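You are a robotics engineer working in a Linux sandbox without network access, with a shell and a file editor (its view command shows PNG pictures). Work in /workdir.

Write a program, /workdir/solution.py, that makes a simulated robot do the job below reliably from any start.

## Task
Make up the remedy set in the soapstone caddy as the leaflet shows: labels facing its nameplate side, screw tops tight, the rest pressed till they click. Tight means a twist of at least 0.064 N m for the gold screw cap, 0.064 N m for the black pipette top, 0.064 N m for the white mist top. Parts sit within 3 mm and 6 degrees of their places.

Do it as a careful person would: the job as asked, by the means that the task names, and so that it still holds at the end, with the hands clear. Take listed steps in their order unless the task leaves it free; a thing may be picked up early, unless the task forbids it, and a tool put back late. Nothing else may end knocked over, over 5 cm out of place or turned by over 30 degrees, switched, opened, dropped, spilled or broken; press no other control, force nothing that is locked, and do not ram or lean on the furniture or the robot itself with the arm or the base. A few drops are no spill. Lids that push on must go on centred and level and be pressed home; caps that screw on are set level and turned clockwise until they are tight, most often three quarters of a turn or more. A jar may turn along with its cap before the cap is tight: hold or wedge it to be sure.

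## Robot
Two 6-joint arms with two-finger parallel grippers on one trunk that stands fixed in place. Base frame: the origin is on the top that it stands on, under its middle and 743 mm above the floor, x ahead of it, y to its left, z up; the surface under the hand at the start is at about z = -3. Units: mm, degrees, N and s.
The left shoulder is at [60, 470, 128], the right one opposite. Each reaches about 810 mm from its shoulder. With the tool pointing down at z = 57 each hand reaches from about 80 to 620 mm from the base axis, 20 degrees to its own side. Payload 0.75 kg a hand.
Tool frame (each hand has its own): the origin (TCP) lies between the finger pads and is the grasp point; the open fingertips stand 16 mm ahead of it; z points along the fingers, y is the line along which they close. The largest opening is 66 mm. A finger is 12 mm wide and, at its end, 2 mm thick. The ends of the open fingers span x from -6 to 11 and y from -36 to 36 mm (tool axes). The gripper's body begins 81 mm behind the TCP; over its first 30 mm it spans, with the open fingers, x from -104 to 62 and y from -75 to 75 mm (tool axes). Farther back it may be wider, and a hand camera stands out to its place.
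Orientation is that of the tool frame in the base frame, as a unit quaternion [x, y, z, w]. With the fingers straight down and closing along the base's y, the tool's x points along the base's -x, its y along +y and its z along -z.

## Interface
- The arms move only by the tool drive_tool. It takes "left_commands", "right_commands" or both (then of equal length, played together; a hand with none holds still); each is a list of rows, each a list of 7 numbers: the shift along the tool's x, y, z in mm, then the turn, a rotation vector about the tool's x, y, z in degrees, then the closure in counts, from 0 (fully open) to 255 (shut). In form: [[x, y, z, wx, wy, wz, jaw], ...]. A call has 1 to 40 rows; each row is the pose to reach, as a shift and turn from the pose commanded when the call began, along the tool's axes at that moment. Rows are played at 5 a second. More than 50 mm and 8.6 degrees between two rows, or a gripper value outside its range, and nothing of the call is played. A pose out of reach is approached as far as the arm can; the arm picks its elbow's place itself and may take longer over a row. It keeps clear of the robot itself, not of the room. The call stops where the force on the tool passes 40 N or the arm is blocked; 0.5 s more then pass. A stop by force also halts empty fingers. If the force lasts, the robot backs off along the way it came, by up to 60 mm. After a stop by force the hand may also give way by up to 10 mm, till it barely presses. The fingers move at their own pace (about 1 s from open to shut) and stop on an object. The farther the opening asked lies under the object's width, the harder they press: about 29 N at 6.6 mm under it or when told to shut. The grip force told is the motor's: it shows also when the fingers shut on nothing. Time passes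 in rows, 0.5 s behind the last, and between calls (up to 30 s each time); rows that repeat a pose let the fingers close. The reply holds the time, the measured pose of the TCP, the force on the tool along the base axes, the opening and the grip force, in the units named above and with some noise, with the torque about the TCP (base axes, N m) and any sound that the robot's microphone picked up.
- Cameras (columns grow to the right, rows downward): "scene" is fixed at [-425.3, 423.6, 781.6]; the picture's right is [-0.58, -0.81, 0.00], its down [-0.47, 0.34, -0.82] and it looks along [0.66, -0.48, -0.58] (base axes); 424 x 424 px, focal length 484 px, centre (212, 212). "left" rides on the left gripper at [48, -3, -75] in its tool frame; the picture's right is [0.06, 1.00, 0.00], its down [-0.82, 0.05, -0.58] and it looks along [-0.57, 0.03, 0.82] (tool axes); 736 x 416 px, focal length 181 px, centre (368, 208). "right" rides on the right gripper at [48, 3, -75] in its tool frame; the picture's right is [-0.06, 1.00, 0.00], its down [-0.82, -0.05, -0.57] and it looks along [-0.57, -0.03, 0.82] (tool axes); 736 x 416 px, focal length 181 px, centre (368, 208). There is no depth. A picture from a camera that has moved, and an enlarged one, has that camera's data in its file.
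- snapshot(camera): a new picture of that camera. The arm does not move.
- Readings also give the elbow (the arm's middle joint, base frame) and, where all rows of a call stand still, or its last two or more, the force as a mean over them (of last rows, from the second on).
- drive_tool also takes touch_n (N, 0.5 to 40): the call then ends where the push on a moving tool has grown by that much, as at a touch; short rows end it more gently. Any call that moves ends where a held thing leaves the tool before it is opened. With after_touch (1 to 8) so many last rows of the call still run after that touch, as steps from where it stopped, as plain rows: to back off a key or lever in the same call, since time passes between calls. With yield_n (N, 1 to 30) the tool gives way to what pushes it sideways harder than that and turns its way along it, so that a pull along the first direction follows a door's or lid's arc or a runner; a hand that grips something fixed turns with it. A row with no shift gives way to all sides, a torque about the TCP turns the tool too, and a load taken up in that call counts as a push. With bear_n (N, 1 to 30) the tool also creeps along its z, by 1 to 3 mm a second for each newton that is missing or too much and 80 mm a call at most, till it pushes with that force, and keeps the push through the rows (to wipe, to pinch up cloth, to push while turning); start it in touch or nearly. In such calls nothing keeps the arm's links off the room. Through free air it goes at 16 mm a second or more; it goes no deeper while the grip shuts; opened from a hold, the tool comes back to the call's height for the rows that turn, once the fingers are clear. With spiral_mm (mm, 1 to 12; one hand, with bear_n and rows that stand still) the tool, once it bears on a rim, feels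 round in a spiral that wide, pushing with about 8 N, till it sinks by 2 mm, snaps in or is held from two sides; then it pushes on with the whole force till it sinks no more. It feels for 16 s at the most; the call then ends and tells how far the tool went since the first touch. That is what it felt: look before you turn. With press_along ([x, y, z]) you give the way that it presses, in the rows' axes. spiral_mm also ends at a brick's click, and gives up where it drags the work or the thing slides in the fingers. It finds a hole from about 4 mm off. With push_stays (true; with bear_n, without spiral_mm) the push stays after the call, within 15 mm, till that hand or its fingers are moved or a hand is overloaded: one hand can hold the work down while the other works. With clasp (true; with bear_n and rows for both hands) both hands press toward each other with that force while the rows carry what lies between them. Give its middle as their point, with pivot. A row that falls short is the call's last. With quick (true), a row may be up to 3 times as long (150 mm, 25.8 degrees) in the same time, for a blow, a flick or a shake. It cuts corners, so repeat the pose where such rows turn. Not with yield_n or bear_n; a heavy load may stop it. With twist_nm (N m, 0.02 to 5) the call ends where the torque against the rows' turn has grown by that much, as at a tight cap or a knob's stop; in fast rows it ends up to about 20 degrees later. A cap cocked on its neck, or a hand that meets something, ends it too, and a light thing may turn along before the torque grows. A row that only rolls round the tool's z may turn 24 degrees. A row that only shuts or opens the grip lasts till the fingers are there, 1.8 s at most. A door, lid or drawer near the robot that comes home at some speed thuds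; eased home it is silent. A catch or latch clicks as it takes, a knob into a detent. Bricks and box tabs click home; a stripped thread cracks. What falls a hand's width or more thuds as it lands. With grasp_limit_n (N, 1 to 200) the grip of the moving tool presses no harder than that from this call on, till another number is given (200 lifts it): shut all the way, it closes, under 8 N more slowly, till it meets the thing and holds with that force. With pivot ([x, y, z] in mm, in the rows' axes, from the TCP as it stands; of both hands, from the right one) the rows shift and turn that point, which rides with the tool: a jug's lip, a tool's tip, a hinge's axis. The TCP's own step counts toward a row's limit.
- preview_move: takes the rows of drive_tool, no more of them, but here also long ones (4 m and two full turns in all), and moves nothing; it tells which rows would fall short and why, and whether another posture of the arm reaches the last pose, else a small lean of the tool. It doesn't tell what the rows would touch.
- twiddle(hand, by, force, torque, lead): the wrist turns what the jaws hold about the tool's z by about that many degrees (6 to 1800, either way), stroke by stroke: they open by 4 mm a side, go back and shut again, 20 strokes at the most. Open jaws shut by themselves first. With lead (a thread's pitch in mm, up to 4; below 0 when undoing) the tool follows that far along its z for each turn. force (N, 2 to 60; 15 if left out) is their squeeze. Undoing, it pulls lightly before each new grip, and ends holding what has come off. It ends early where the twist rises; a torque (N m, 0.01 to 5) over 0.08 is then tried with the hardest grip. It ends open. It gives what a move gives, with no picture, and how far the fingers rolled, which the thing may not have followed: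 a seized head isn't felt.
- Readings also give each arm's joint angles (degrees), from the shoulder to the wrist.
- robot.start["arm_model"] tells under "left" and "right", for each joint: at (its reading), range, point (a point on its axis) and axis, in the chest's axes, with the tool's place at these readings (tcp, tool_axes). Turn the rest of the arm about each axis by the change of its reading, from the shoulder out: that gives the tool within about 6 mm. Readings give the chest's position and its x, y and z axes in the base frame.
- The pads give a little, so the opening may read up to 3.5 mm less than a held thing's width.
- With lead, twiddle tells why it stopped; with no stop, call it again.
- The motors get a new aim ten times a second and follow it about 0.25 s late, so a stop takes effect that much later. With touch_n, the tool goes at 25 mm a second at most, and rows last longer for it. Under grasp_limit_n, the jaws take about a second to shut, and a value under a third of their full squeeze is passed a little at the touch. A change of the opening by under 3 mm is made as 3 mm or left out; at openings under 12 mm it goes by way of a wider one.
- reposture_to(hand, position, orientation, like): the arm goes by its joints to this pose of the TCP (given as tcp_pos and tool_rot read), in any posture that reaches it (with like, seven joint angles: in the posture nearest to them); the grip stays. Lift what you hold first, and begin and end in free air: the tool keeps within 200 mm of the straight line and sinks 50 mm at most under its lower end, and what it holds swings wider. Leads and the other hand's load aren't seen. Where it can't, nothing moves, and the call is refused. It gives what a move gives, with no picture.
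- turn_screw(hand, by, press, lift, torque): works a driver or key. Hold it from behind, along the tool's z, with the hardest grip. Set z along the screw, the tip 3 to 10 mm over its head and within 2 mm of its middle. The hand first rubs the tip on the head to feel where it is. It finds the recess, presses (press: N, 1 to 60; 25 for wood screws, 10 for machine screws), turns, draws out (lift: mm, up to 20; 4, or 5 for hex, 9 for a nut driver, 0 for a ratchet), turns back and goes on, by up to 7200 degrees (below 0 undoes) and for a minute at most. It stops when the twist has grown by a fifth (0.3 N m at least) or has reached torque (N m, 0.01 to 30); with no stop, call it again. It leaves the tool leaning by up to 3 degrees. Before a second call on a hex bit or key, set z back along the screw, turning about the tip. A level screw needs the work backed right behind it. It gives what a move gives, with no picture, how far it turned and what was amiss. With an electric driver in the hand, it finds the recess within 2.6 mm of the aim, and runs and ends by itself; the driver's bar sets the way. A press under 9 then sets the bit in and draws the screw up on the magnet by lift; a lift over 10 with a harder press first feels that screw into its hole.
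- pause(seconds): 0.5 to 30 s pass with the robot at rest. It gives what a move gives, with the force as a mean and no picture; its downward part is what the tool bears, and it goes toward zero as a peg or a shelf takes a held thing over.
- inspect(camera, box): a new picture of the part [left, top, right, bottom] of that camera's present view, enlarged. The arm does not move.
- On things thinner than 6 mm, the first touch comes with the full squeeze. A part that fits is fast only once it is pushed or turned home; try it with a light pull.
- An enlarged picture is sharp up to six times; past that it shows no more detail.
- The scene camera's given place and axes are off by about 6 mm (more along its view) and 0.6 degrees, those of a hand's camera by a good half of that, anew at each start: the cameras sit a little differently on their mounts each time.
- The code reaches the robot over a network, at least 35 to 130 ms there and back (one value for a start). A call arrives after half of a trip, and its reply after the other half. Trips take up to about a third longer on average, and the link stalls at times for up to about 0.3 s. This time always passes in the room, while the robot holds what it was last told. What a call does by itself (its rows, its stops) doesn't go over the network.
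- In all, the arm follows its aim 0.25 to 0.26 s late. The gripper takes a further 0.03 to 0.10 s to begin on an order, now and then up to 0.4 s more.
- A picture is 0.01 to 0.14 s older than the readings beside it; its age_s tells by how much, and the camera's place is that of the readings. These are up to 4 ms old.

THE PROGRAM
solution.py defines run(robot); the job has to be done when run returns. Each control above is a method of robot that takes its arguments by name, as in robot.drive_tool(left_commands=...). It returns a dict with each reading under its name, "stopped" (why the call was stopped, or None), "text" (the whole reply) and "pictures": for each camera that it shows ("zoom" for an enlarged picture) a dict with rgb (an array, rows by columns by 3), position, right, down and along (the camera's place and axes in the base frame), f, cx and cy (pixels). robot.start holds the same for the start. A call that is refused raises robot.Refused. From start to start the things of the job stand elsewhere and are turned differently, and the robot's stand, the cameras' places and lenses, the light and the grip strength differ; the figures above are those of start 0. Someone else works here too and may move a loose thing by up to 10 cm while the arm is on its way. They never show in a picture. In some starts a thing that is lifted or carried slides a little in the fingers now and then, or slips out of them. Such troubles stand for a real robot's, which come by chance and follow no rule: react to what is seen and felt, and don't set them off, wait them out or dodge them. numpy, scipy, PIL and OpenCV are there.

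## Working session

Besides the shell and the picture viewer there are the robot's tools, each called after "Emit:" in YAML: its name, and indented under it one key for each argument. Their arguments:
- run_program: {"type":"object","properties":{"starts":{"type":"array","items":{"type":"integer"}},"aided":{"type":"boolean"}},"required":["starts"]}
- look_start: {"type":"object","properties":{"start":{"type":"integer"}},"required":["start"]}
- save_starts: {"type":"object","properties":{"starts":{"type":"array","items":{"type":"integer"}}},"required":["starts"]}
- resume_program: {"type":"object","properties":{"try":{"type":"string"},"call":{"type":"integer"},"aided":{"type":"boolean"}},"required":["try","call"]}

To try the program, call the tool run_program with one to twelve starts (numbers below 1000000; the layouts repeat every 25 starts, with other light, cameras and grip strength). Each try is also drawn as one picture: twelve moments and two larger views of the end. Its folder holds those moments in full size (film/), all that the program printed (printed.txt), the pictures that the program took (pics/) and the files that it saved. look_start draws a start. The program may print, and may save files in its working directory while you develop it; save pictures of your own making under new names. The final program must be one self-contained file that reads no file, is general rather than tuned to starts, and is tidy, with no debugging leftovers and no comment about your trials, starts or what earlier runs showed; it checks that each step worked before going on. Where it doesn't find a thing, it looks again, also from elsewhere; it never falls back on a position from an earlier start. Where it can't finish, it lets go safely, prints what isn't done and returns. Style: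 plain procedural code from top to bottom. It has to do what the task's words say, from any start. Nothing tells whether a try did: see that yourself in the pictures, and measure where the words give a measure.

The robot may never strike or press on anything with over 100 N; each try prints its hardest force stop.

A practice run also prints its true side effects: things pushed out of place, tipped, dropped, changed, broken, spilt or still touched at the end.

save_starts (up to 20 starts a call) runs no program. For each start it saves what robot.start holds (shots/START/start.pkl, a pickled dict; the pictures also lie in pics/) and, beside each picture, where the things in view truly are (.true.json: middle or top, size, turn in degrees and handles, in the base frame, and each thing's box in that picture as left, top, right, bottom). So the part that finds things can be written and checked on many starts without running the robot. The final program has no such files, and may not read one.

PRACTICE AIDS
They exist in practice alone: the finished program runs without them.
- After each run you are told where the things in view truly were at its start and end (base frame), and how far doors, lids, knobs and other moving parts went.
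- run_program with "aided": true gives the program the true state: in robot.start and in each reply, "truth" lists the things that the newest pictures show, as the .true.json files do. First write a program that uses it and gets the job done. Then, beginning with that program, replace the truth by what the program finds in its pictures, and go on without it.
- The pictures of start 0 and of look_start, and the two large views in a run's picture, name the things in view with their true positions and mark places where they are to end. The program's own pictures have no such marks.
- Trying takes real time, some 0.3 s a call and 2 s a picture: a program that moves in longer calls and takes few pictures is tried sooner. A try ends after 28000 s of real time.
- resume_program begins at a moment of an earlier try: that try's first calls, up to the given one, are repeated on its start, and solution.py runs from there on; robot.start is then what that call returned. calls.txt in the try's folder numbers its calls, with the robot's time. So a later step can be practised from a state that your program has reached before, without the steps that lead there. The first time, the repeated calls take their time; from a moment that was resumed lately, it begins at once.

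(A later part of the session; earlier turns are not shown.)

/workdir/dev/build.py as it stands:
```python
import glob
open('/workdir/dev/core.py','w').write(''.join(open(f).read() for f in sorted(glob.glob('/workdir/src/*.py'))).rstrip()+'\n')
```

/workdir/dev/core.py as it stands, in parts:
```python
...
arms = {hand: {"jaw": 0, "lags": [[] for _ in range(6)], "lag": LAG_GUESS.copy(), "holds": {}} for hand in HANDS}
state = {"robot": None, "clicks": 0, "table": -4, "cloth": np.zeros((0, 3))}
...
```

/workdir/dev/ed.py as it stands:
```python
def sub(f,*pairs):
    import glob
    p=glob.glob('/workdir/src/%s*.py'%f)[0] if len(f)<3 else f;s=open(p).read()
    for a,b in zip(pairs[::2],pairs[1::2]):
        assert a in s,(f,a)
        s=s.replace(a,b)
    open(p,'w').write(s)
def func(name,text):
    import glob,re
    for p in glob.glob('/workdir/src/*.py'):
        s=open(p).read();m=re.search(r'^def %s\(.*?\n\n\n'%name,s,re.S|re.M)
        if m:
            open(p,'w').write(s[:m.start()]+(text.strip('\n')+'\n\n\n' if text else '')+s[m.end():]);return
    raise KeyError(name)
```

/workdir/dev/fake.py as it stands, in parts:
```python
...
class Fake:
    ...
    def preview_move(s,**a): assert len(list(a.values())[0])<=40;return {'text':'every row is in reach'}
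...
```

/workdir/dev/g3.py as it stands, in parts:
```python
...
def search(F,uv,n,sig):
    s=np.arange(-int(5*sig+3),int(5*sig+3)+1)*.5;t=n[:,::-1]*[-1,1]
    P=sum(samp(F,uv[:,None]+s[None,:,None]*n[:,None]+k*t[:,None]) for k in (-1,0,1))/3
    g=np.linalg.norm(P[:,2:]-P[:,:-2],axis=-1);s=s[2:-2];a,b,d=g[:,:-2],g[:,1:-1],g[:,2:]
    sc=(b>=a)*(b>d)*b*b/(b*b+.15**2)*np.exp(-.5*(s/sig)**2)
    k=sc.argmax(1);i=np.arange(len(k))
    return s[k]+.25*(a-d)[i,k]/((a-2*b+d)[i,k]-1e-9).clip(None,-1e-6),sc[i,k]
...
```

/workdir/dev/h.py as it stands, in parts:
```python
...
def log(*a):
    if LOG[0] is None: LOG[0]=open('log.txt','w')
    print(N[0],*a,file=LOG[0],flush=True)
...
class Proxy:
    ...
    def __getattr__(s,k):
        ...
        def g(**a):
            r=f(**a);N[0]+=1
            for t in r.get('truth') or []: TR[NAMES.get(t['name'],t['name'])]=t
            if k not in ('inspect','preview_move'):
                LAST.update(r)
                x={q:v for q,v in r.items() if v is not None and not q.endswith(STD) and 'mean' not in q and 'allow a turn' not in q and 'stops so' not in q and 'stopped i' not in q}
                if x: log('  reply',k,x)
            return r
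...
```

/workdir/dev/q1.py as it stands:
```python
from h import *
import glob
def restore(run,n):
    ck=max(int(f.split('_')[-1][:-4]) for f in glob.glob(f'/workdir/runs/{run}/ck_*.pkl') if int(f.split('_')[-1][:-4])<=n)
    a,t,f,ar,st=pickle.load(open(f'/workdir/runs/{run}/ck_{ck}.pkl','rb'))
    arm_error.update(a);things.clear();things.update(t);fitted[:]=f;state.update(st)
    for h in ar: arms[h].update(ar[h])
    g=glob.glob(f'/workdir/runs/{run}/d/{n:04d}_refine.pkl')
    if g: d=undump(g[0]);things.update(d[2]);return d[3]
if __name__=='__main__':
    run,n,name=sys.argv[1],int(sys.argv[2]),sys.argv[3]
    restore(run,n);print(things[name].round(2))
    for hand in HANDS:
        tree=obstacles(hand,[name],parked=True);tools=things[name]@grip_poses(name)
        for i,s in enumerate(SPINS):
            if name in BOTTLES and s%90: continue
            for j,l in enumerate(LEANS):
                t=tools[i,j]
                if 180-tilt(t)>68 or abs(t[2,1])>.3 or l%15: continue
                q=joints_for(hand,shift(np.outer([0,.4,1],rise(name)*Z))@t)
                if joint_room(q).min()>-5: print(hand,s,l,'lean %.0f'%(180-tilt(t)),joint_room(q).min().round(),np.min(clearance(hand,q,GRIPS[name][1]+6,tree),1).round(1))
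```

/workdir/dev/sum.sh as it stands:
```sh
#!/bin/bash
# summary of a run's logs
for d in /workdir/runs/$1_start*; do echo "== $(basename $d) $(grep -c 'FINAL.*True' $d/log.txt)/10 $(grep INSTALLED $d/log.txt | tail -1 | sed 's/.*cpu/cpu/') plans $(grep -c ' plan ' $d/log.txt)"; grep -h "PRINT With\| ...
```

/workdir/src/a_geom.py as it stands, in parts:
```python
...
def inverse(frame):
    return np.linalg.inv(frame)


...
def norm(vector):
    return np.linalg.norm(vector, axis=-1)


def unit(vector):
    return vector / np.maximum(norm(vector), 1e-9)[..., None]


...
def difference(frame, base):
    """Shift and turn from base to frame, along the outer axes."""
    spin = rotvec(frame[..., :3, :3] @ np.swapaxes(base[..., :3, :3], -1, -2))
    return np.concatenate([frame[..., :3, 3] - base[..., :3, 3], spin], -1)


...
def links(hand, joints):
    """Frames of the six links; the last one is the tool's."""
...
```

Emit:
run_program:
  starts: [105,106,107,108,109,110,111,112,121,114]
  aided: true

```text
start 105: the program ran to its end; ended at 1212 s after 5312 calls; force stops 0; side effects: none; picture: runs/032_start105/film.png
truly, at the start (base frame, mm): soapstone caddy middle [349.0, -56.0, 15.0], turned -93.0 degrees; blue square bottle middle [382.0, 287.0, 39.0], turned -92.0 degrees; green square bottle middle [465.0, 271.0, 31.0], turned 88.0 degrees; red square bottle middle [446.0, -70.0, 31.0], turned 113.0 degrees; open balm tin middle [300.0, 220.0, 18.0], turned -92.0 degrees; roller ball insert middle [396.0, -525.0, 5.0], turned -114.0 degrees; gold screw cap middle [514.0, -375.0, 10.0], turned -66.0 degrees; black pipette top middle [247.0, -420.0, 14.0], turned -44.0 degrees; white mist top middle [397.0, -351.0, 57.0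], turned -88.0 degrees; red dust cap middle [449.0, -188.0, 11.0], turned -18.0 degrees; orange tin lid middle [269.0, -298.0, 11.0], turned -14.0 degrees; cap holder middle [355.0, -352.0, 29.0], turned -88.0 degrees; bottle board middle [339.0, 219.0, 2.0], turned -92.0 degrees; leaflet middle [605.0, -29.0, 130.0], turned -85.0 degrees; purple cloth middle [558.0, 340.0, 16.0], its own corners [[587.0, 381.0, 0.0], [631.0, 259.0, -2.0], [546.0, 364.0, 38.0], [513.0, 438.0, -2.0]], 27% lying open
truly, at the end (base frame, mm): soapstone caddy middle [349.0, -56.0, 15.0], turned -93.0 degrees; blue square bottle middle [355.0, 39.0, 42.0], turned -93.0 degrees; green square bottle middle [351.0, -20.0, 42.0], turned -93.0 degrees; red square bottle middle [348.0, -80.0, 42.0], turned -94.0 degrees; open balm tin middle [344.0, -148.0, 38.0], turned -139.0 degrees; roller ball insert middle [355.0, 39.0, 79.0], turned 161.0 degrees; gold screw cap middle [514.0, -375.0, 10.0], turned -66.0 degrees; black pipette top middle [247.0, -420.0, 14.0], turned -44.0 degrees; white mist top middle [397.0, -351.0, 57.0], turned -88.0 degrees; red dust cap middle [449.0, -188.0, 11.0], turned -18.0 degrees; orange tin lid middle [269.0, -298.0, 11.0], turned -14.0 degrees; bottle board middle [339.0, 219.0, 2.0], turned -92.0 degrees; cap holder middle [355.0, -352.0, 29.0], turned -88.0 degrees; leaflet middle [605.0, -29.0, 130.0], turned -85.0 degrees; yellow t-shirt middle [327.0, 472.0, 32.0], its own corners (two of the hem, then the upper outer ends) [[266.0, 468.0, -1.0], [323.0, 475.0, -1.0], [363.0, 380.0, -1.0], [281.0, 541.0, -1.0]], the middle of its top edge [410.0, 461.0, -1.0], 19% lying open; purple cloth middle [558.0, 340.0, 16.0], its own corners [[587.0,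 381.0, 0.0], [631.0, 259.0, -2.0], [546.0, 364.0, 38.0], [513.0, 438.0, -2.0]], 27% lying open

start 106: the program ran to its end; ended at 54 s after 80 calls; force stops 0; side effects: none; picture: runs/032_start106/film.png
truly, at the start (base frame, mm): soapstone caddy middle [337.0, -99.0, 12.0], turned -78.0 degrees; blue square bottle middle [328.0, 271.0, 37.0], turned -82.0 degrees; green square bottle middle [345.0, 55.0, 27.0], turned 81.0 degrees; red square bottle middle [273.0, 337.0, 29.0], turned -131.0 degrees; open balm tin middle [258.0, 191.0, 15.0], turned -82.0 degrees; roller ball insert middle [187.0, -243.0, 3.0], turned 98.0 degrees; gold screw cap middle [348.0, -442.0, 16.0], turned 44.0 degrees; black pipette top middle [256.0, -168.0, 8.0], turned 1.0 degrees; white mist top middle [377.0, -358.0, 54.0], turned -86.0 degrees; red dust cap middle [308.0, -297.0, 16.0], turned -52.0 degrees; orange tin lid middle [203.0, -146.0, 1.0], turned 75.0 degrees; cap holder middle [335.0, -361.0, 26.0], turned -86.0 degrees; leaflet middle [558.0, -37.0, 128.0], turned -93.0 degrees; bottle board middle [298.0, 196.0, -1.0], turned -82.0 degrees
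truly, at the end (base frame, mm): soapstone caddy middle [337.0, -99.0, 12.0], turned -78.0 degrees; blue square bottle middle [328.0, 271.0, 37.0], turned -82.0 degrees; green square bottle middle [345.0, 55.0, 27.0], turned 81.0 degrees; red square bottle middle [273.0, 337.0, 29.0], turned -131.0 degrees; open balm tin middle [258.0, 191.0, 15.0], turned -82.0 degrees; roller ball insert middle [187.0, -243.0, 3.0], turned 98.0 degrees; gold screw cap middle [348.0, -442.0, 16.0], turned 44.0 degrees; black pipette top middle [256.0, -168.0, 8.0], turned 1.0 degrees; white mist top middle [377.0, -358.0, 54.0], turned -86.0 degrees; red dust cap middle [308.0, -297.0, 16.0], turned -52.0 degrees; orange tin lid middle [203.0, -146.0, 1.0], turned 75.0 degrees; cap holder middle [335.0, -361.0, 26.0], turned -86.0 degrees; bottle board middle [298.0, 196.0, -1.0], turned -82.0 degrees; leaflet middle [558.0, -37.0, 128.0], turned -93.0 degrees

start 107: the program ran to its end; ended at 1401 s after 2978 calls; force stops 0; side effects: none; picture: runs/032_start107/film.png
truly, at the start (base frame, mm): soapstone caddy middle [312.0, -54.0, 12.0], turned -89.0 degrees; blue square bottle middle [347.0, 283.0, 36.0], turned -84.0 degrees; green square bottle middle [393.0, 35.0, 28.0], turned 46.0 degrees; red square bottle middle [428.0, -80.0, 28.0], turned -72.0 degrees; open balm tin middle [274.0, 206.0, 15.0], turned -84.0 degrees; roller ball insert middle [395.0, -205.0, 2.0], turned -14.0 degrees; gold screw cap middle [372.0, -417.0, 15.0], turned 56.0 degrees; black pipette top middle [209.0, -461.0, 12.0], turned -76.0 degrees; white mist top middle [396.0, -363.0, 54.0], turned -87.0 degrees; red dust cap middle [369.0, -226.0, 7.0], turned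 3.0 degrees; leaflet middle [578.0, -31.0, 127.0], turned -81.0 degrees; bottle board middle [314.0, 210.0, -1.0], turned -84.0 degrees; cap holder middle [354.0, -365.0, 26.0], turned -87.0 degrees; purple cloth middle [527.0, 346.0, 12.0], its own corners [[555.0, 387.0, -3.0], [601.0, 267.0, -5.0], [514.0, 370.0, 35.0], [480.0, 444.0, -5.0]], 27% lying open
truly, at the end (base frame, mm): soapstone caddy middle [312.0, -54.0, 12.0], turned -89.0 degrees; blue square bottle middle [311.0, 43.0, 39.0], turned -89.0 degrees; green square bottle middle [312.0, -17.0, 39.0], turned -89.0 degrees; red square bottle middle [313.0, -78.0, 39.0], turned -90.0 degrees; open balm tin middle [313.0, -146.0, 35.0], turned 102.0 degrees; roller ball insert middle [189.0, -457.0, 2.0], turned 56.0 degrees; gold screw cap middle [372.0, -417.0, 15.0], turned 56.0 degrees; black pipette top middle [191.0, -482.0, 11.0], turned -141.0 degrees; white mist top middle [396.0, -363.0, 54.0], turned -87.0 degrees; red dust cap middle [340.0, -228.0, 7.0], turned -177.0 degrees; orange tin lid middle [313.0, -146.0, 44.0], turned -140.0 degrees; yellow t-shirt middle [293.0, 474.0, 29.0], its own corners (two of the hem, then the upper outer ends) [[232.0, 469.0, -4.0], [289.0, 477.0, -4.0], [332.0, 383.0, -4.0], [246.0, 542.0, -4.0]], the middle of its top edge [377.0, 464.0, -4.0], 19% lying open; bottle board middle [314.0, 210.0, -1.0], turned -84.0 degrees; leaflet middle [578.0, -31.0, 127.0], turned -81.0 degrees; cap holder middle [354.0, -365.0, 26.0], turned -87.0 degrees; purple cloth middle [527.0, 346.0, 12.0], its own corners [[555.0, 387.0, -3.0], [601.0, 267.0, -5.0], [514.0, 370.0, 35.0], [480.0, 444.0, -5.0]], 27% lying open

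start 108: the program ran to its end; ended at 2234 s after 3657 calls; force stops 0; side effects: none; picture: runs/032_start108/film.png
truly, at the start (base frame, mm): soapstone caddy middle [362.0, -47.0, 8.0], turned -103.0 degrees; blue square bottle middle [341.0, 303.0, 32.0], turned -73.0 degrees; green square bottle middle [345.0, 148.0, 32.0], turned -14.0 degrees; red square bottle middle [433.0, 325.0, 6.0], turned 108.0 degrees; open balm tin middle [284.0, 213.0, 11.0], turned -73.0 degrees; roller ball insert middle [324.0, -416.0, 6.0], turned 117.0 degrees; gold screw cap middle [470.0, -194.0, 3.0], turned -115.0 degrees; black pipette top middle [209.0, -115.0, 7.0], turned 175.0 degrees; white mist top middle [420.0, -315.0, 50.0], turned -75.0 degrees; red dust cap middle [197.0, -276.0, 4.0], turned 137.0 degrees; orange tin lid middle [402.0, -431.0, 5.0], turned -25.0 degrees; bottle board middle [323.0, 224.0, -5.0], turned -73.0 degrees; leaflet middle [569.0, -29.0, 123.0], turned -84.0 degrees; cap holder middle [379.0, -326.0, 22.0], turned -75.0 degrees; purple cloth middle [515.0, 384.0, 8.0], its own corners [[541.0, 427.0, -7.0], [595.0, 310.0, -9.0], [492.0, 404.0, 34.0], [463.0, 479.0, -9.0]], 27% lying open
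truly, at the end (base frame, mm): soapstone caddy middle [362.0, -47.0, 8.0], turned -103.0 degrees; blue square bottle middle [384.0, 47.0, 35.0], turned -103.0 degrees; green square bottle middle [370.0, -12.0, 35.0], turned -105.0 degrees; red square bottle middle [433.0, 325.0, 6.0], turned 108.0 degrees; open balm tin middle [341.0, -138.0, 31.0], turned 37.0 degrees; roller ball insert middle [384.0, 47.0, 72.0], turned -165.0 degrees; gold screw cap middle [471.0, -193.0, 3.0], turned -118.0 degrees; black pipette top middle [370.0, -12.0, 56.0], turned -167.0 degrees; white mist top middle [420.0, -315.0, 50.0], turned -75.0 degrees; red dust cap middle [197.0, -276.0, 4.0], turned 137.0 degrees; orange tin lid middle [341.0, -138.0, 40.0], turned 149.0 degrees; yellow t-shirt middle [274.0, 497.0, 25.0], its own corners (two of the hem, then the upper outer ends) [[213.0, 487.0, -8.0], [270.0, 499.0, -8.0], [318.0, 408.0, -8.0], [222.0, 562.0, -8.0]], the middle of its top edge [358.0, 492.0, -8.0], 19% lying open; cap holder middle [379.0, -326.0, 22.0], turned -75.0 degrees; bottle board middle [323.0, 224.0, -5.0], turned -73.0 degrees; purple cloth middle [515.0, 384.0, 8.0], its own corners [[541.0, 427.0, -7.0], [595.0, 310.0, -9.0], [492.0, 404.0, 34.0], [463.0, 479.0, -9.0]], 27% lying open; linen towel middle [-122.0, -634.0, 223.0], its own corners [[17.0, -605.0, 85.0], [-256.0, -641.0, 88.0], [-254.0, -664.0, 137.0], [18.0, -630.0, 140.0]], 7% lying open

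start 109: the program ran to its end; ended at 1699 s after 5218 calls; force stops 0; side effects: none; picture: runs/032_start109/film.png
truly, at the start (base frame, mm): soapstone caddy middle [310.0, -79.0, 15.0], turned -110.0 degrees; blue square bottle middle [347.0, 294.0, 40.0], turned -83.0 degrees; green square bottle middle [316.0, 155.0, 40.0], turned 157.0 degrees; red square bottle middle [183.0, 268.0, 13.0], turned 114.0 degrees; open balm tin middle [277.0, 215.0, 18.0], turned -83.0 degrees; roller ball insert middle [306.0, -518.0, 6.0], turned -13.0 degrees; gold screw cap middle [358.0, -537.0, 11.0], turned -81.0 degrees; black pipette top middle [301.0, -295.0, 31.0], turned 102.0 degrees; white mist top middle [394.0, -341.0, 57.0], turned -89.0 degrees; red dust cap middle [232.0, -440.0, 11.0], turned 95.0 degrees; orange tin lid middle [314.0, -277.0, 12.0], turned -89.0 degrees; yellow t-shirt middle [294.0, 480.0, 33.0], its own corners (two of the hem, then the upper outer ends) [[233.0, 473.0, 0.0], [290.0, 482.0, 0.0], [333.0, 389.0, -1.0], [246.0, 547.0, -1.0]], the middle of its top edge [378.0, 470.0, 0.0], 19% lying open; cap holder middle [352.0, -342.0, 29.0], turned -89.0 degrees; purple cloth middle [529.0, 354.0, 16.0], its own corners [[557.0, 395.0, 1.0], [604.0, 275.0, -1.0], [516.0, 377.0, 39.0], [482.0, 451.0, -1.0]], 27% lying open; bottle board middle [317.0, 220.0, 2.0], turned -83.0 degrees
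truly, at the end (base frame, mm): soapstone caddy middle [310.0, -79.0, 15.0], turned -110.0 degrees; blue square bottle middle [343.0, 10.0, 43.0], turned -110.0 degrees; green square bottle middle [322.0, -45.0, 43.0], turned -110.0 degrees; red square bottle middle [186.0, 271.0, 13.0], turned 118.0 degrees; open balm tin middle [277.0, 216.0, 18.0], turned -82.0 degrees; roller ball insert middle [306.0, -518.0, 6.0], turned -13.0 degrees; gold screw cap middle [358.0, -537.0, 11.0], turned -81.0 degrees; black pipette top middle [301.0, -295.0, 31.0], turned 102.0 degrees; white mist top middle [394.0, -341.0, 57.0], turned -89.0 degrees; red dust cap middle [232.0, -440.0, 11.0], turned 95.0 degrees; orange tin lid middle [314.0, -277.0, 12.0], turned -89.0 degrees; bottle board middle [317.0, 220.0, 2.0], turned -83.0 degrees; cap holder middle [352.0, -342.0, 29.0], turned -89.0 degrees; yellow t-shirt middle [294.0, 480.0, 33.0], its own corners (two of the hem, then the upper outer ends) [[233.0, 473.0, 0.0], [290.0, 482.0, 0.0], [333.0, 389.0, -1.0], [246.0, 547.0, -1.0]], the middle of its top edge [378.0, 470.0, 0.0], 19% lying open; purple cloth middle [529.0, 354.0, 16.0], its own corners [[557.0, 395.0, 1.0], [604.0, 275.0, -1.0], [516.0, 377.0, 39.0], [482.0, 451.0, -1.0]], 27% lying open; leaflet middle [601.0, -55.0, 131.0], turned -78.0 degrees

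start 110: the program ran to its end; ended at 64 s after 91 calls; force stops 0; side effects: none; picture: runs/032_start110/film.png
truly, at the start (base frame, mm): soapstone caddy middle [301.0, -110.0, 10.0], turned -89.0 degrees; blue square bottle middle [348.0, 229.0, 35.0], turned -90.0 degrees; green square bottle middle [463.0, 112.0, 27.0], turned -160.0 degrees; red square bottle middle [431.0, -13.0, 27.0], turned 169.0 degrees; open balm tin middle [269.0, 158.0, 13.0], turned -90.0 degrees; roller ball insert middle [411.0, -270.0, 1.0], turned 24.0 degrees; gold screw cap middle [205.0, -144.0, 6.0], turned -65.0 degrees; black pipette top middle [427.0, -418.0, 6.0], turned 59.0 degrees; white mist top middle [355.0, -401.0, 52.0], turned -90.0 degrees; red dust cap middle [215.0, -251.0, 6.0], turned 133.0 degrees; orange tin lid middle [268.0, -571.0, -1.0], turned 88.0 degrees; yellow t-shirt middle [305.0, 424.0, 28.0], its own corners (two of the hem, then the upper outer ends) [[244.0, 421.0, -5.0], [301.0, 426.0, -5.0], [340.0, 331.0, -6.0], [261.0, 494.0, -6.0]], the middle of its top edge [388.0, 410.0, -5.0], 19% lying open; cap holder middle [313.0, -402.0, 24.0], turned -90.0 degrees; purple cloth middle [533.0, 286.0, 11.0], its own corners [[563.0, 326.0, -4.0], [604.0, 203.0, -6.0], [522.0, 310.0, 34.0], [491.0, 385.0, -6.0]], 27% lying open; leaflet middle [568.0, -150.0, 126.0], turned -90.0 degrees; bottle board middle [309.0, 158.0, -3.0], turned -90.0 degrees
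truly, at the end (base frame, mm): soapstone caddy middle [301.0, -110.0, 10.0], turned -89.0 degrees; blue square bottle middle [348.0, 229.0, 35.0], turned -90.0 degrees; green square bottle middle [463.0, 112.0, 27.0], turned -160.0 degrees; red square bottle middle [431.0, -13.0, 27.0], turned 169.0 degrees; open balm tin middle [269.0, 158.0, 13.0], turned -90.0 degrees; roller ball insert middle [411.0, -270.0, 1.0], turned 24.0 degrees; gold screw cap middle [205.0, -144.0, 6.0], turned -65.0 degrees; black pipette top middle [427.0, -418.0, 6.0], turned 59.0 degrees; white mist top middle [355.0, -401.0, 52.0], turned -90.0 degrees; red dust cap middle [215.0, -251.0, 6.0], turned 133.0 degrees; orange tin lid middle [268.0, -571.0, -1.0], turned 88.0 degrees; cap holder middle [313.0, -402.0, 24.0], turned -90.0 degrees; bottle board middle [309.0, 158.0, -3.0], turned -90.0 degrees; leaflet middle [568.0, -150.0, 126.0], turned -90.0 degrees; purple cloth middle [533.0, 286.0, 11.0], its own corners [[563.0, 326.0, -4.0], [604.0, 203.0, -6.0], [522.0, 310.0, 34.0], [491.0, 385.0, -6.0]], 27% lying open

start 111: the program ran to its end; ended at 2687 s after 4735 calls; force stops 0; side effects: none; picture: runs/032_start111/film.png
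truly, at the start (base frame, mm): soapstone caddy middle [284.0, -56.0, 13.0], turned -98.0 degrees; blue square bottle middle [354.0, 316.0, 38.0], turned -93.0 degrees; green square bottle middle [285.0, 409.0, 16.0], turned 154.0 degrees; red square bottle middle [422.0, 200.0, 11.0], turned 126.0 degrees; open balm tin middle [270.0, 250.0, 16.0], turned -93.0 degrees; roller ball insert middle [483.0, -329.0, 4.0], turned -51.0 degrees; gold screw cap middle [516.0, -358.0, 9.0], turned 137.0 degrees; black pipette top middle [221.0, -418.0, 9.0], turned 120.0 degrees; white mist top middle [375.0, -324.0, 55.0], turned -88.0 degrees; red dust cap middle [385.0, -45.0, 9.0], turned 119.0 degrees; orange tin lid middle [209.0, -259.0, 2.0], turned 111.0 degrees; cap holder middle [333.0, -326.0, 27.0], turned -88.0 degrees; leaflet middle [598.0, -54.0, 129.0], turned -85.0 degrees; bottle board middle [310.0, 248.0, 0.0], turned -93.0 degrees; purple cloth middle [531.0, 368.0, 14.0], its own corners [[559.0, 409.0, -1.0], [604.0, 288.0, -3.0], [518.0, 392.0, 37.0], [485.0, 466.0, -3.0]], 27% lying open
truly, at the end (base frame, mm): soapstone caddy middle [284.0, -56.0, 13.0], turned -98.0 degrees; blue square bottle middle [298.0, 40.0, 41.0], turned -98.0 degrees; green square bottle middle [285.0, 409.0, 16.0], turned 154.0 degrees; red square bottle middle [281.0, -79.0, 41.0], turned -98.0 degrees; open balm tin middle [272.0, -147.0, 36.0], turned -34.0 degrees; roller ball insert middle [298.0, 40.0, 78.0], turned -100.0 degrees; gold screw cap middle [195.0, 87.0, 8.0], turned 93.0 degrees; black pipette top middle [221.0, -418.0, 9.0], turned 120.0 degrees; white mist top middle [281.0, -79.0, 62.0], turned -92.0 degrees; red dust cap middle [385.0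, -45.0, 9.0], turned 119.0 degrees; orange tin lid middle [272.0, -147.0, 46.0], turned 58.0 degrees; yellow t-shirt middle [298.0, 499.0, 29.0], its own corners (two of the hem, then the upper outer ends) [[237.0, 494.0, -2.0], [294.0, 502.0, -2.0], [335.0, 407.0, -3.0], [252.0, 567.0, -3.0]], the middle of its top edge [382.0, 488.0, -2.0], 19% lying open; cap holder middle [333.0, -326.0, 27.0], turned -88.0 degrees; bottle board middle [310.0, 248.0, 0.0], turned -93.0 degrees; purple cloth middle [531.0, 368.0, 14.0], its own corners [[559.0, 409.0, -1.0], [604.0, 288.0, -3.0], [518.0, 392.0, 37.0], [485.0, 466.0, -3.0]], 27% lying open

start 112: the program ran to its end; ended at 2069 s after 4525 calls; force stops 0; side effects: none; picture: runs/032_start112/film.png
truly, at the start (base frame, mm): soapstone caddy middle [286.0, -95.0, 12.0], turned -106.0 degrees; blue square bottle middle [351.0, 263.0, 37.0], turned -91.0 degrees; green square bottle middle [424.0, 157.0, 29.0], turned 135.0 degrees; red square bottle middle [398.0, 53.0, 29.0], turned 163.0 degrees; open balm tin middle [269.0, 195.0, 15.0], turned -91.0 degrees; roller ball insert middle [190.0, -360.0, 3.0], turned 39.0 degrees; gold screw cap middle [292.0, -431.0, 15.0], turned 138.0 degrees; black pipette top middle [420.0, -442.0, 8.0], turned 142.0 degrees; white mist top middle [341.0, -357.0, 54.0], turned -91.0 degrees; red dust cap middle [328.0, -559.0, 8.0], turned -65.0 degrees; orange tin lid middle [401.0, -504.0, 1.0], turned -174.0 degrees; yellow t-shirt middle [314.0, 459.0, 30.0], its own corners (two of the hem, then the upper outer ends) [[253.0, 458.0, -3.0], [310.0, 462.0, -4.0], [345.0, 365.0, -4.0], [272.0, 531.0, -4.0]], the middle of its top edge [396.0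, 443.0, -3.0], 19% lying open; cap holder middle [299.0, -356.0, 26.0], turned -91.0 degrees; purple cloth middle [538.0, 315.0, 13.0], its own corners [[568.0, 354.0, -3.0], [606.0, 230.0, -4.0], [527.0, 339.0, 35.0], [498.0, 415.0, -4.0]], 27% lying open; bottle board middle [309.0, 194.0, -1.0], turned -91.0 degrees; leaflet middle [563.0, -112.0, 128.0], turned -96.0 degrees
truly, at the end (base frame, mm): soapstone caddy middle [286.0, -95.0, 12.0], turned -106.0 degrees; blue square bottle middle [313.0, -3.0, 40.0], turned -109.0 degrees; green square bottle middle [297.0, -61.0, 40.0], turned -107.0 degrees; red square bottle middle [280.0, -118.0, 40.0], turned -106.0 degrees; open balm tin middle [261.0, -183.0, 35.0], turned -56.0 degrees; gold screw cap middle [313.0, -3.0, 78.0], turned -38.0 degrees; black pipette top middle [420.0, -442.0, 8.0], turned 142.0 degrees; white mist top middle [341.0, -357.0, 54.0], turned -91.0 degrees; red dust cap middle [328.0, -559.0, 8.0], turned -65.0 degrees; orange tin lid middle [401.0, -504.0, 1.0], turned -174.0 degrees; bottle board middle [309.0, 194.0, -1.0], turned -91.0 degrees; cap holder middle [299.0, -356.0, 26.0], turned -91.0 degrees; leaflet middle [563.0, -112.0, 128.0], turned -96.0 degrees; purple cloth middle [538.0, 315.0, 13.0], its own corners [[568.0, 354.0, -3.0], [606.0, 230.0, -4.0], [527.0, 339.0, 35.0], [498.0, 415.0, -4.0]], 27% lying open

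start 121: the program ran to its end; ended at 1521 s after 5302 calls; force stops 0; side effects: none; picture: runs/032_start121/film.png
truly, at the start (base frame, mm): soapstone caddy middle [380.0, -25.0, 17.0], turned -84.0 degrees; blue square bottle middle [355.0, 332.0, 42.0], turned -83.0 degrees; green square bottle middle [449.0, 293.0, 15.0], turned 168.0 degrees; red square bottle middle [376.0, 170.0, 42.0], turned -136.0 degrees; open balm tin middle [284.0, 252.0, 20.0], turned -83.0 degrees; roller ball insert middle [477.0, -209.0, 8.0], turned 170.0 degrees; gold screw cap middle [262.0, -64.0, 12.0], turned -50.0 degrees; black pipette top middle [286.0, -198.0, 13.0], turned 140.0 degrees; white mist top middle [435.0, -293.0, 59.0], turned -83.0 degrees; red dust cap middle [290.0, -377.0, 12.0], turned 99.0 degrees; orange tin lid middle [596.0, -323.0, 6.0], turned 67.0 degrees; bottle board middle [324.0, 257.0, 4.0], turned -83.0 degrees; cap holder middle [394.0, -298.0, 31.0], turned -83.0 degrees; leaflet middle [607.0, -29.0, 133.0], turned -84.0 degrees; purple cloth middle [532.0, 410.0, 18.0], its own corners [[557.0, 453.0, 2.0], [612.0, 336.0, 1.0], [518.0, 432.0, 40.0], [479.0, 504.0, 1.0]], 27% lying open; yellow t-shirt middle [290.0, 520.0, 35.0], its own corners (two of the hem, then the upper outer ends) [[229.0, 510.0, 2.0], [286.0, 523.0, 1.0], [335.0, 432.0, 1.0], [238.0, 585.0, 1.0]], the middle of its top edge [374.0, 517.0, 2.0], 19% lying open
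truly, at the end (base frame, mm): soapstone caddy middle [380.0, -25.0, 17.0], turned -84.0 degrees; blue square bottle middle [370.0, 71.0, 45.0], turned -86.0 degrees; green square bottle middle [449.0, 293.0, 15.0], turned 167.0 degrees; red square bottle middle [383.0, -49.0, 45.0], turned -84.0 degrees; open balm tin middle [390.0, -116.0, 40.0], turned 0.0 degrees; gold screw cap middle [370.0, 71.0, 83.0], turned -114.0 degrees; black pipette top middle [286.0, -198.0, 13.0], turned 140.0 degrees; white mist top middle [435.0, -293.0, 59.0], turned -83.0 degrees; red dust cap middle [290.0, -377.0, 12.0], turned 99.0 degrees; orange tin lid middle [596.0, -323.0, 6.0], turned 67.0 degrees; bottle board middle [324.0, 257.0, 4.0], turned -83.0 degrees; cap holder middle [394.0, -298.0, 31.0], turned -83.0 degrees; leaflet middle [607.0, -29.0, 133.0], turned -84.0 degrees; purple cloth middle [532.0, 410.0, 18.0], its own corners [[557.0, 453.0, 2.0], [612.0, 336.0, 1.0], [518.0, 432.0, 40.0], [479.0, 504.0, 1.0]], 27% lying open; yellow t-shirt middle [290.0, 520.0, 35.0], its own corners (two of the hem, then the upper outer ends) [[229.0, 510.0, 2.0], [286.0, 523.0, 1.0], [335.0, 432.0, 1.0], [238.0, 585.0, 1.0]], the middle of its top edge [374.0, 517.0, 2.0], 19% lying open

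start 114: the program ran to its end; ended at 56 s after 92 calls; force stops 0; side effects: none; picture: runs/032_start114/film.png
truly, at the start (base frame, mm): soapstone caddy middle [308.0, -105.0, 15.0], turned -93.0 degrees; blue square bottle middle [415.0, 232.0, 40.0], turned -90.0 degrees; green square bottle middle [430.0, -11.0, 32.0], turned -105.0 degrees; red square bottle middle [255.0, 269.0, 13.0], turned 167.0 degrees; open balm tin middle [335.0, 162.0, 18.0], turned -90.0 degrees; roller ball insert middle [215.0, -383.0, 6.0], turned -123.0 degrees; gold screw cap middle [457.0, -378.0, 11.0], turned -142.0 degrees; black pipette top middle [352.0, -446.0, 31.0], turned 163.0 degrees; white mist top middle [351.0, -380.0, 57.0], turned -97.0 degrees; red dust cap middle [118.0, -184.0, 11.0], turned 27.0 degrees; orange tin lid middle [376.0, -552.0, 4.0], turned 154.0 degrees; yellow t-shirt middle [405.0, 445.0, 33.0], its own corners (two of the hem, then the upper outer ends) [[344.0, 449.0, 0.0], [401.0, 448.0, 0.0], [427.0, 348.0, -1.0], [370.0, 520.0, -1.0]], the middle of its top edge [485.0, 421.0, 0.0], 19% lying open; cap holder middle [309.0, -375.0, 29.0], turned -97.0 degrees; purple cloth middle [614.0, 279.0, 16.0], its own corners [[648.0, 315.0, 1.0], [673.0, 189.0, -1.0], [605.0, 305.0, 39.0], [584.0, 383.0, -1.0]], 27% lying open; leaflet middle [562.0, -137.0, 131.0], turned -98.0 degrees; bottle board middle [375.0, 162.0, 2.0], turned -90.0 degrees
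truly, at the end (base frame, mm): soapstone caddy middle [308.0, -105.0, 15.0], turned -93.0 degrees; blue square bottle middle [415.0, 232.0, 40.0], turned -90.0 degrees; green square bottle middle [430.0, -11.0, 32.0], turned -105.0 degrees; red square bottle middle [255.0, 269.0, 13.0], turned 167.0 degrees; open balm tin middle [335.0, 162.0, 18.0], turned -90.0 degrees; roller ball insert middle [215.0, -383.0, 6.0], turned -123.0 degrees; gold screw cap middle [457.0, -378.0, 11.0], turned -142.0 degrees; black pipette top middle [352.0, -446.0, 31.0], turned 163.0 degrees; white mist top middle [351.0, -380.0, 57.0], turned -97.0 degrees; red dust cap middle [118.0, -184.0, 11.0], turned 27.0 degrees; orange tin lid middle [376.0, -552.0, 4.0], turned 154.0 degrees; cap holder middle [309.0, -375.0, 29.0], turned -97.0 degrees; bottle board middle [375.0, 162.0, 2.0], turned -90.0 degrees; leaflet middle [562.0, -137.0, 131.0], turned -98.0 degrees
```

```bash
cd /workdir; tr -d '\0' < /tmp/mon.txt | sort -k2 -n | tail -1; dev/sum.sh 032 6
```

```text
05:15:17 2309 30 6.70
== 032_start105 5/10 cpu 104 plans 8
265 PRINT With the green bottle: no clear way for the left arm
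425 PRINT With the tin: the tin is no longer where it was
664 PRINT With the gold cap: no clear way for the left arm
748 PRINT With the gold cap: no clear way for the left arm
1827 PRINT With the pipette: no clear way for the left arm
1910 PRINT With the pipette: no clear way for the left arm
== 032_start106 0/10  plans 0
80 CRASH Traceback (most recent call last):
== 032_start107 5/10 cpu 119 plans 21
450 PRINT With the roller: no clear way for the right arm
555 PRINT With the roller: no clear way for the right arm
1842 PRINT With the pipette: the pipette is no longer where it was
1916 PRINT With the pipette: no clear way for the right arm
1985 PRINT With the pipette: no clear way for the right arm
2264 PRINT With the mist top: there is no room to grip the mist top
== 032_start108 5/10 cpu 185 plans 27
292 PRINT With the red bottle: no clear way for the right arm
315 PRINT With the red bottle: there is no room to grip the red bottle
340 PRINT With the red bottle: there is no room to grip the red bottle
816 PRINT With the roller: no clear way for the right arm
998 PRINT With the gold cap: no clear way for the right arm
1115 PRINT With the gold cap: no clear way for the right arm
== 032_start109 2/10 cpu 150 plans 18
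343 PRINT With the red bottle: no clear way for the left arm
468 PRINT With the red bottle: no clear way for the left arm
2060 PRINT With the tin: no clear way for the right arm
2181 PRINT With the tin: no clear way for the left arm
2259 PRINT With the tin: no clear way for the left arm
3148 PRINT With the roller: no clear way for the left arm
== 032_start110 0/10  plans 0
91 CRASH Traceback (most recent call last):
== 032_start111 5/10 cpu 219 plans 30
185 PRINT With the green bottle: there is no room to grip the green bottle
210 PRINT With the green bottle: there is no room to grip the green bottle
612 PRINT With the red bottle: no clear way for the left arm
731 PRINT With the red bottle: no clear way for the left arm
856 PRINT With the red bottle: no clear way for the right arm
888 PRINT With the red bottle: the red bottle is no longer where it was
== 032_start112 5/10 cpu 133 plans 21
282 PRINT With the green bottle: no clear way for the left arm
394 PRINT With the green bottle: no clear way for the left arm
1113   reply drive_tool {'stopped': 'stopped in row 8 (left hand): the held thing left the tool; the commanded pose is now the measured one'}
1113 PRINT With the green bottle: stopped in row 8 (left hand): the held thing left the tool; the commanded pose is now the measured one
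1744 PRINT With the tin: no clear way for the right arm
2113 PRINT With the gold cap: no clear way for the left arm
== 032_start114 0/10  plans 0
92 CRASH Traceback (most recent call last):
== 032_start121 4/10 cpu 140 plans 13
195 PRINT With the green bottle: there is no room to grip the green bottle
220 PRINT With the green bottle: there is no room to grip the green bottle
510 PRINT With the green bottle: no clear way for the left arm
597 PRINT With the green bottle: no clear way for the left arm
1079 PRINT With the roller: no clear way for the right arm
1198 PRINT With the roller: no clear way for the right arm
```

```bash
cd /workdir/dev; python3 - <<'E'
from ed import *
sub('/workdir/dev/h.py',"""            if k not in ('inspect','preview_move'):""","""            if k=='preview_move' and 'fall short' in r['text']: log('  pv',len(list(a.values())[0]),r['text'][:230])
            if k not in ('inspect','preview_move'):""")
E
grep -B9 -m1 FINAL ../runs/032_start106/log.txt | cut -c1-150 | grep -v '\^'
```

```text
    move_to(hand, choice)
  File "/workdir/dev/core.py", line 686, in move_to
    travel(hand, joints)
  File "/workdir/dev/core.py", line 671, in travel
    raise RuntimeError("no clear way for the " + hand + " arm")
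RuntimeError: no clear way for the left arm

80 FINAL blue bottle False (array([-363.8,   68.1,   25. ]), -4.0, 0)
```

Emit:
run_program:
  starts: [106]
  aided: true

```text
start 106: the program ran to its end; ended at 54 s after 80 calls; force stops 0; side effects: none; picture: runs/033_start106/film.png
truly, at the start (base frame, mm): soapstone caddy middle [337.0, -99.0, 12.0], turned -78.0 degrees; blue square bottle middle [328.0, 271.0, 37.0], turned -82.0 degrees; green square bottle middle [345.0, 55.0, 27.0], turned 81.0 degrees; red square bottle middle [273.0, 337.0, 29.0], turned -131.0 degrees; open balm tin middle [258.0, 191.0, 15.0], turned -82.0 degrees; roller ball insert middle [187.0, -243.0, 3.0], turned 98.0 degrees; gold screw cap middle [348.0, -442.0, 16.0], turned 44.0 degrees; black pipette top middle [256.0, -168.0, 8.0], turned 1.0 degrees; white mist top middle [377.0, -358.0, 54.0], turned -86.0 degrees; red dust cap middle [308.0, -297.0, 16.0], turned -52.0 degrees; orange tin lid middle [203.0, -146.0, 1.0], turned 75.0 degrees; cap holder middle [335.0, -361.0, 26.0], turned -86.0 degrees; leaflet middle [558.0, -37.0, 128.0], turned -93.0 degrees; bottle board middle [298.0, 196.0, -1.0], turned -82.0 degrees
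truly, at the end (base frame, mm): soapstone caddy middle [337.0, -99.0, 12.0], turned -78.0 degrees; blue square bottle middle [328.0, 271.0, 37.0], turned -82.0 degrees; green square bottle middle [345.0, 55.0, 27.0], turned 81.0 degrees; red square bottle middle [273.0, 337.0, 29.0], turned -131.0 degrees; open balm tin middle [258.0, 191.0, 15.0], turned -82.0 degrees; roller ball insert middle [187.0, -243.0, 3.0], turned 98.0 degrees; gold screw cap middle [348.0, -442.0, 16.0], turned 44.0 degrees; black pipette top middle [256.0, -168.0, 8.0], turned 1.0 degrees; white mist top middle [377.0, -358.0, 54.0], turned -86.0 degrees; red dust cap middle [308.0, -297.0, 16.0], turned -52.0 degrees; orange tin lid middle [203.0, -146.0, 1.0], turned 75.0 degrees; cap holder middle [335.0, -361.0, 26.0], turned -86.0 degrees; bottle board middle [298.0, 196.0, -1.0], turned -82.0 degrees; leaflet middle [558.0, -37.0, 128.0], turned -93.0 degrees
```

```bash
cd /workdir; grep " pv " runs/033_start106/log.txt | cut -c1-260 | sed -n '1,5p;$p'
```

```text
43   pv 7 left hand would fall short: row 4, 5, 6, 7 (row 4: the arm is stretched; short by 18.0 mm and 256.0 degrees; another posture of the arm reaches the last pose)
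44   pv 7 left hand would fall short: row 5 (row 5: the arm is stretched; short by 18.0 mm and 284.0 degrees; another posture of the arm reaches the last pose)
45   pv 30 left hand would fall short: row 26, 27, 28, 29, 30 (row 26: the arm is stretched; short by 4.0 mm and 216.0 degrees; another posture of the arm reaches the last pose)
46   pv 33 left hand would fall short: row 26, 27, 28, 29, 30, 31, 32, 33 (row 26: the arm is stretched; short by 4.0 mm and 266.0 degrees; another posture of the arm reaches the last pose)
47   pv 34 left hand would fall short: row 30, 31, 32, 33, 34 (row 30: the arm is stretched; short by 6.0 mm and 225.0 degrees; another posture of the arm reaches the last pose)
80   pv 30 left hand would fall short: row 26, 27, 28, 29, 30 (row 26: the arm is stretched; short by 4.0 mm and 216.0 degrees; another posture of the arm reaches the last pose)
```

```bash
cd /workdir/dev; cat > /tmp/e.py <<'E'
from ed import *
func('rows_for','''
def rows_for(hand, commands):
    rows = difference(inverse(links(hand, arms[hand]["command"])[5]) @ links(hand, commands)[5], np.eye(4))
    for before, spin in zip(rows[:, 3:], rows[1:, 3:]):
        spin -= 360 * unit(spin) * (norm(spin - 360 * unit(spin) - before) < norm(spin - before))
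    return {hand + "_commands": [[*row, arms[hand]["jaw"]] for row in rows.tolist()]}
''')
func('barred','''
def barred(hand, commands):
    """Asks the robot at which of these joint commands it would stop to keep clear of itself. Gives their indices."""
    text = state["robot"].preview_move(**rows_for(hand, commands))["text"]
    rows = re.search(r"fall short: row ([\\d, ]+).*would meet", text)
    return [int(row) - 1 for row in re.findall(r"\\d+", rows[1])] if rows else []
''')
E
python3 - < /tmp/e.py; python3 build.py; cd ..; grep -h "refine\|plan \|PRINT\|jaw\|find " runs/032_start107/log.txt | awk '$1>380 && $1<2270' | cut -c1-130 | awk 'NR<14 || /pipette|mist/' | head -34; cd dev; python3 fake.py ../runs/032_start1{05,07,08,09,11,12,21}
```

```text
450 PRINT With the roller: no clear way for the right arm
452   jaw 29.2 29.5 0.0 [ 397.3 -193.9   15.2] t141.2
474   refine ['roller'] 0.62 [ 395.2 -200.6    3.7] t88.9 true ([394.0, -205.0, 2.0], -14.0, 90)
475 plan roller right direct [310.  47.  65.] leans 39.0 50.0
481   jaw 0 13.5 32.5 [ 398.2 -193.6   14.7] t141.2
555 PRINT With the roller: no clear way for the right arm
557   jaw 29.2 29.5 0.0 [ 398.4 -194.2   14.9] t141.3
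579   refine ['roller'] 0.62 [ 396.3 -201.6    3.9] t89.4 true ([395.0, -206.0, 2.0], -14.0, 90)
580 plan roller right direct [311.  47.  65.] leans 39.0 50.0
586   jaw 0 13.5 32.7 [ 398.8 -193.    14.6] t140.8
660 PRINT With the roller: no clear way for the right arm
662   jaw 29.2 29.5 0.1 [ 399.  -192.2   14.6] t141.0
684   refine ['roller'] 0.63 [ 396.4 -200.6    3.6] t89.2 true ([395.0, -205.0, 2.0], -14.0, 90)
1826   refine ['pipette'] 0.55 [ 211.9 -458.    13.5] t106.4 true ([209.0, -461.0, 12.0], -76.0, 107)
1839 plan pipette right stage [199.  15.   9.] leans 35.0 21.0
1842 PRINT With the pipette: the pipette is no longer where it was
1916 PRINT With the pipette: no clear way for the right arm
1985 PRINT With the pipette: no clear way for the right arm
2044 PRINT With the pipette: no clear way for the right arm
2094 PRINT With the pipette: no clear way for the right arm
2112 PRINT With the pipette: no clear way for the right arm
2130 PRINT With the pipette: no clear way for the right arm
2148 PRINT With the pipette: no clear way for the right arm
2166 PRINT With the pipette: no clear way for the right arm
2184 PRINT With the pipette: no clear way for the right arm
2202 PRINT With the pipette: no clear way for the right arm
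2220 PRINT With the pipette: no clear way for the right arm
2238 PRINT With the pipette: no clear way for the right arm
2256 PRINT With the pipette: no clear way for the right arm
2264   refine ['mist top'] 0.63 [ 397.9 -358.3   56. ] t0.4 true ([396.0, -363.0, 54.0], -87.0, 0)
2264 PRINT With the mist top: there is no room to grip the mist top
032_start105 |blue l0/0 |gree l9/9 |red  r0/0 |tin l~0/0 r0/0 |roll r23/65 |gold r29/65 |pipe r41/65 |mist r0/0 |dust r0/0 |lid r10/4
032_start107 |blue l0/0 |gree l0/0 |red  r0/0 |tin l~0/0 r0/0 |roll r39/49 |gold r45/49 |pipe r41/65 |mist r0/0 |dust r24/65 |lid r0/0
032_start108 |blue l0/0 |gree l4/4 |red  
  !! With the red bottle: there is no room to grip the red bottle |tin l~0/0 r0/0 |roll r24/65 |gold r~5/4 l34/54 |pipe r51/54 |mist r0/0 |dust r1/0 |lid r0/0
032_start109 |blue l0/0 |gree l10/10 |red  l60/30 |tin l~0/0 r0/0 |roll r33/59 |gold 
  !! With the gold cap: there is no room to grip the gold cap |pipe |mist r0/0 |dust r0/0 |lid r2/0
032_start111 |blue l0/0 |gree 
  !! With the green bottle: there is no room to grip the green bottle |red  l~40/50 r0/0 |tin l24/24 |roll r24/65 |gold r39/49 |pipe r49/39 |mist r0/0 |dust r0/0 |lid r0/0
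032_start112 |blue l0/0 |gree l9/9 |red  r20/20 |tin l~0/0 r0/0 |roll r33/54 |gold r24/65 |pipe r~2/0 l45/45 |mist r1/0 |dust r1/0 |lid r2/0
032_start121 |blue l0/0 |gree 
  !! With the green bottle: there is no room to grip the green bottle |red  l14/15 |tin l~0/0 r0/0 |roll r~4/5 l29/59 |gold r30/59 |pipe r45/45 |mist r0/0 |dust r25/65 |lid r0/0
```

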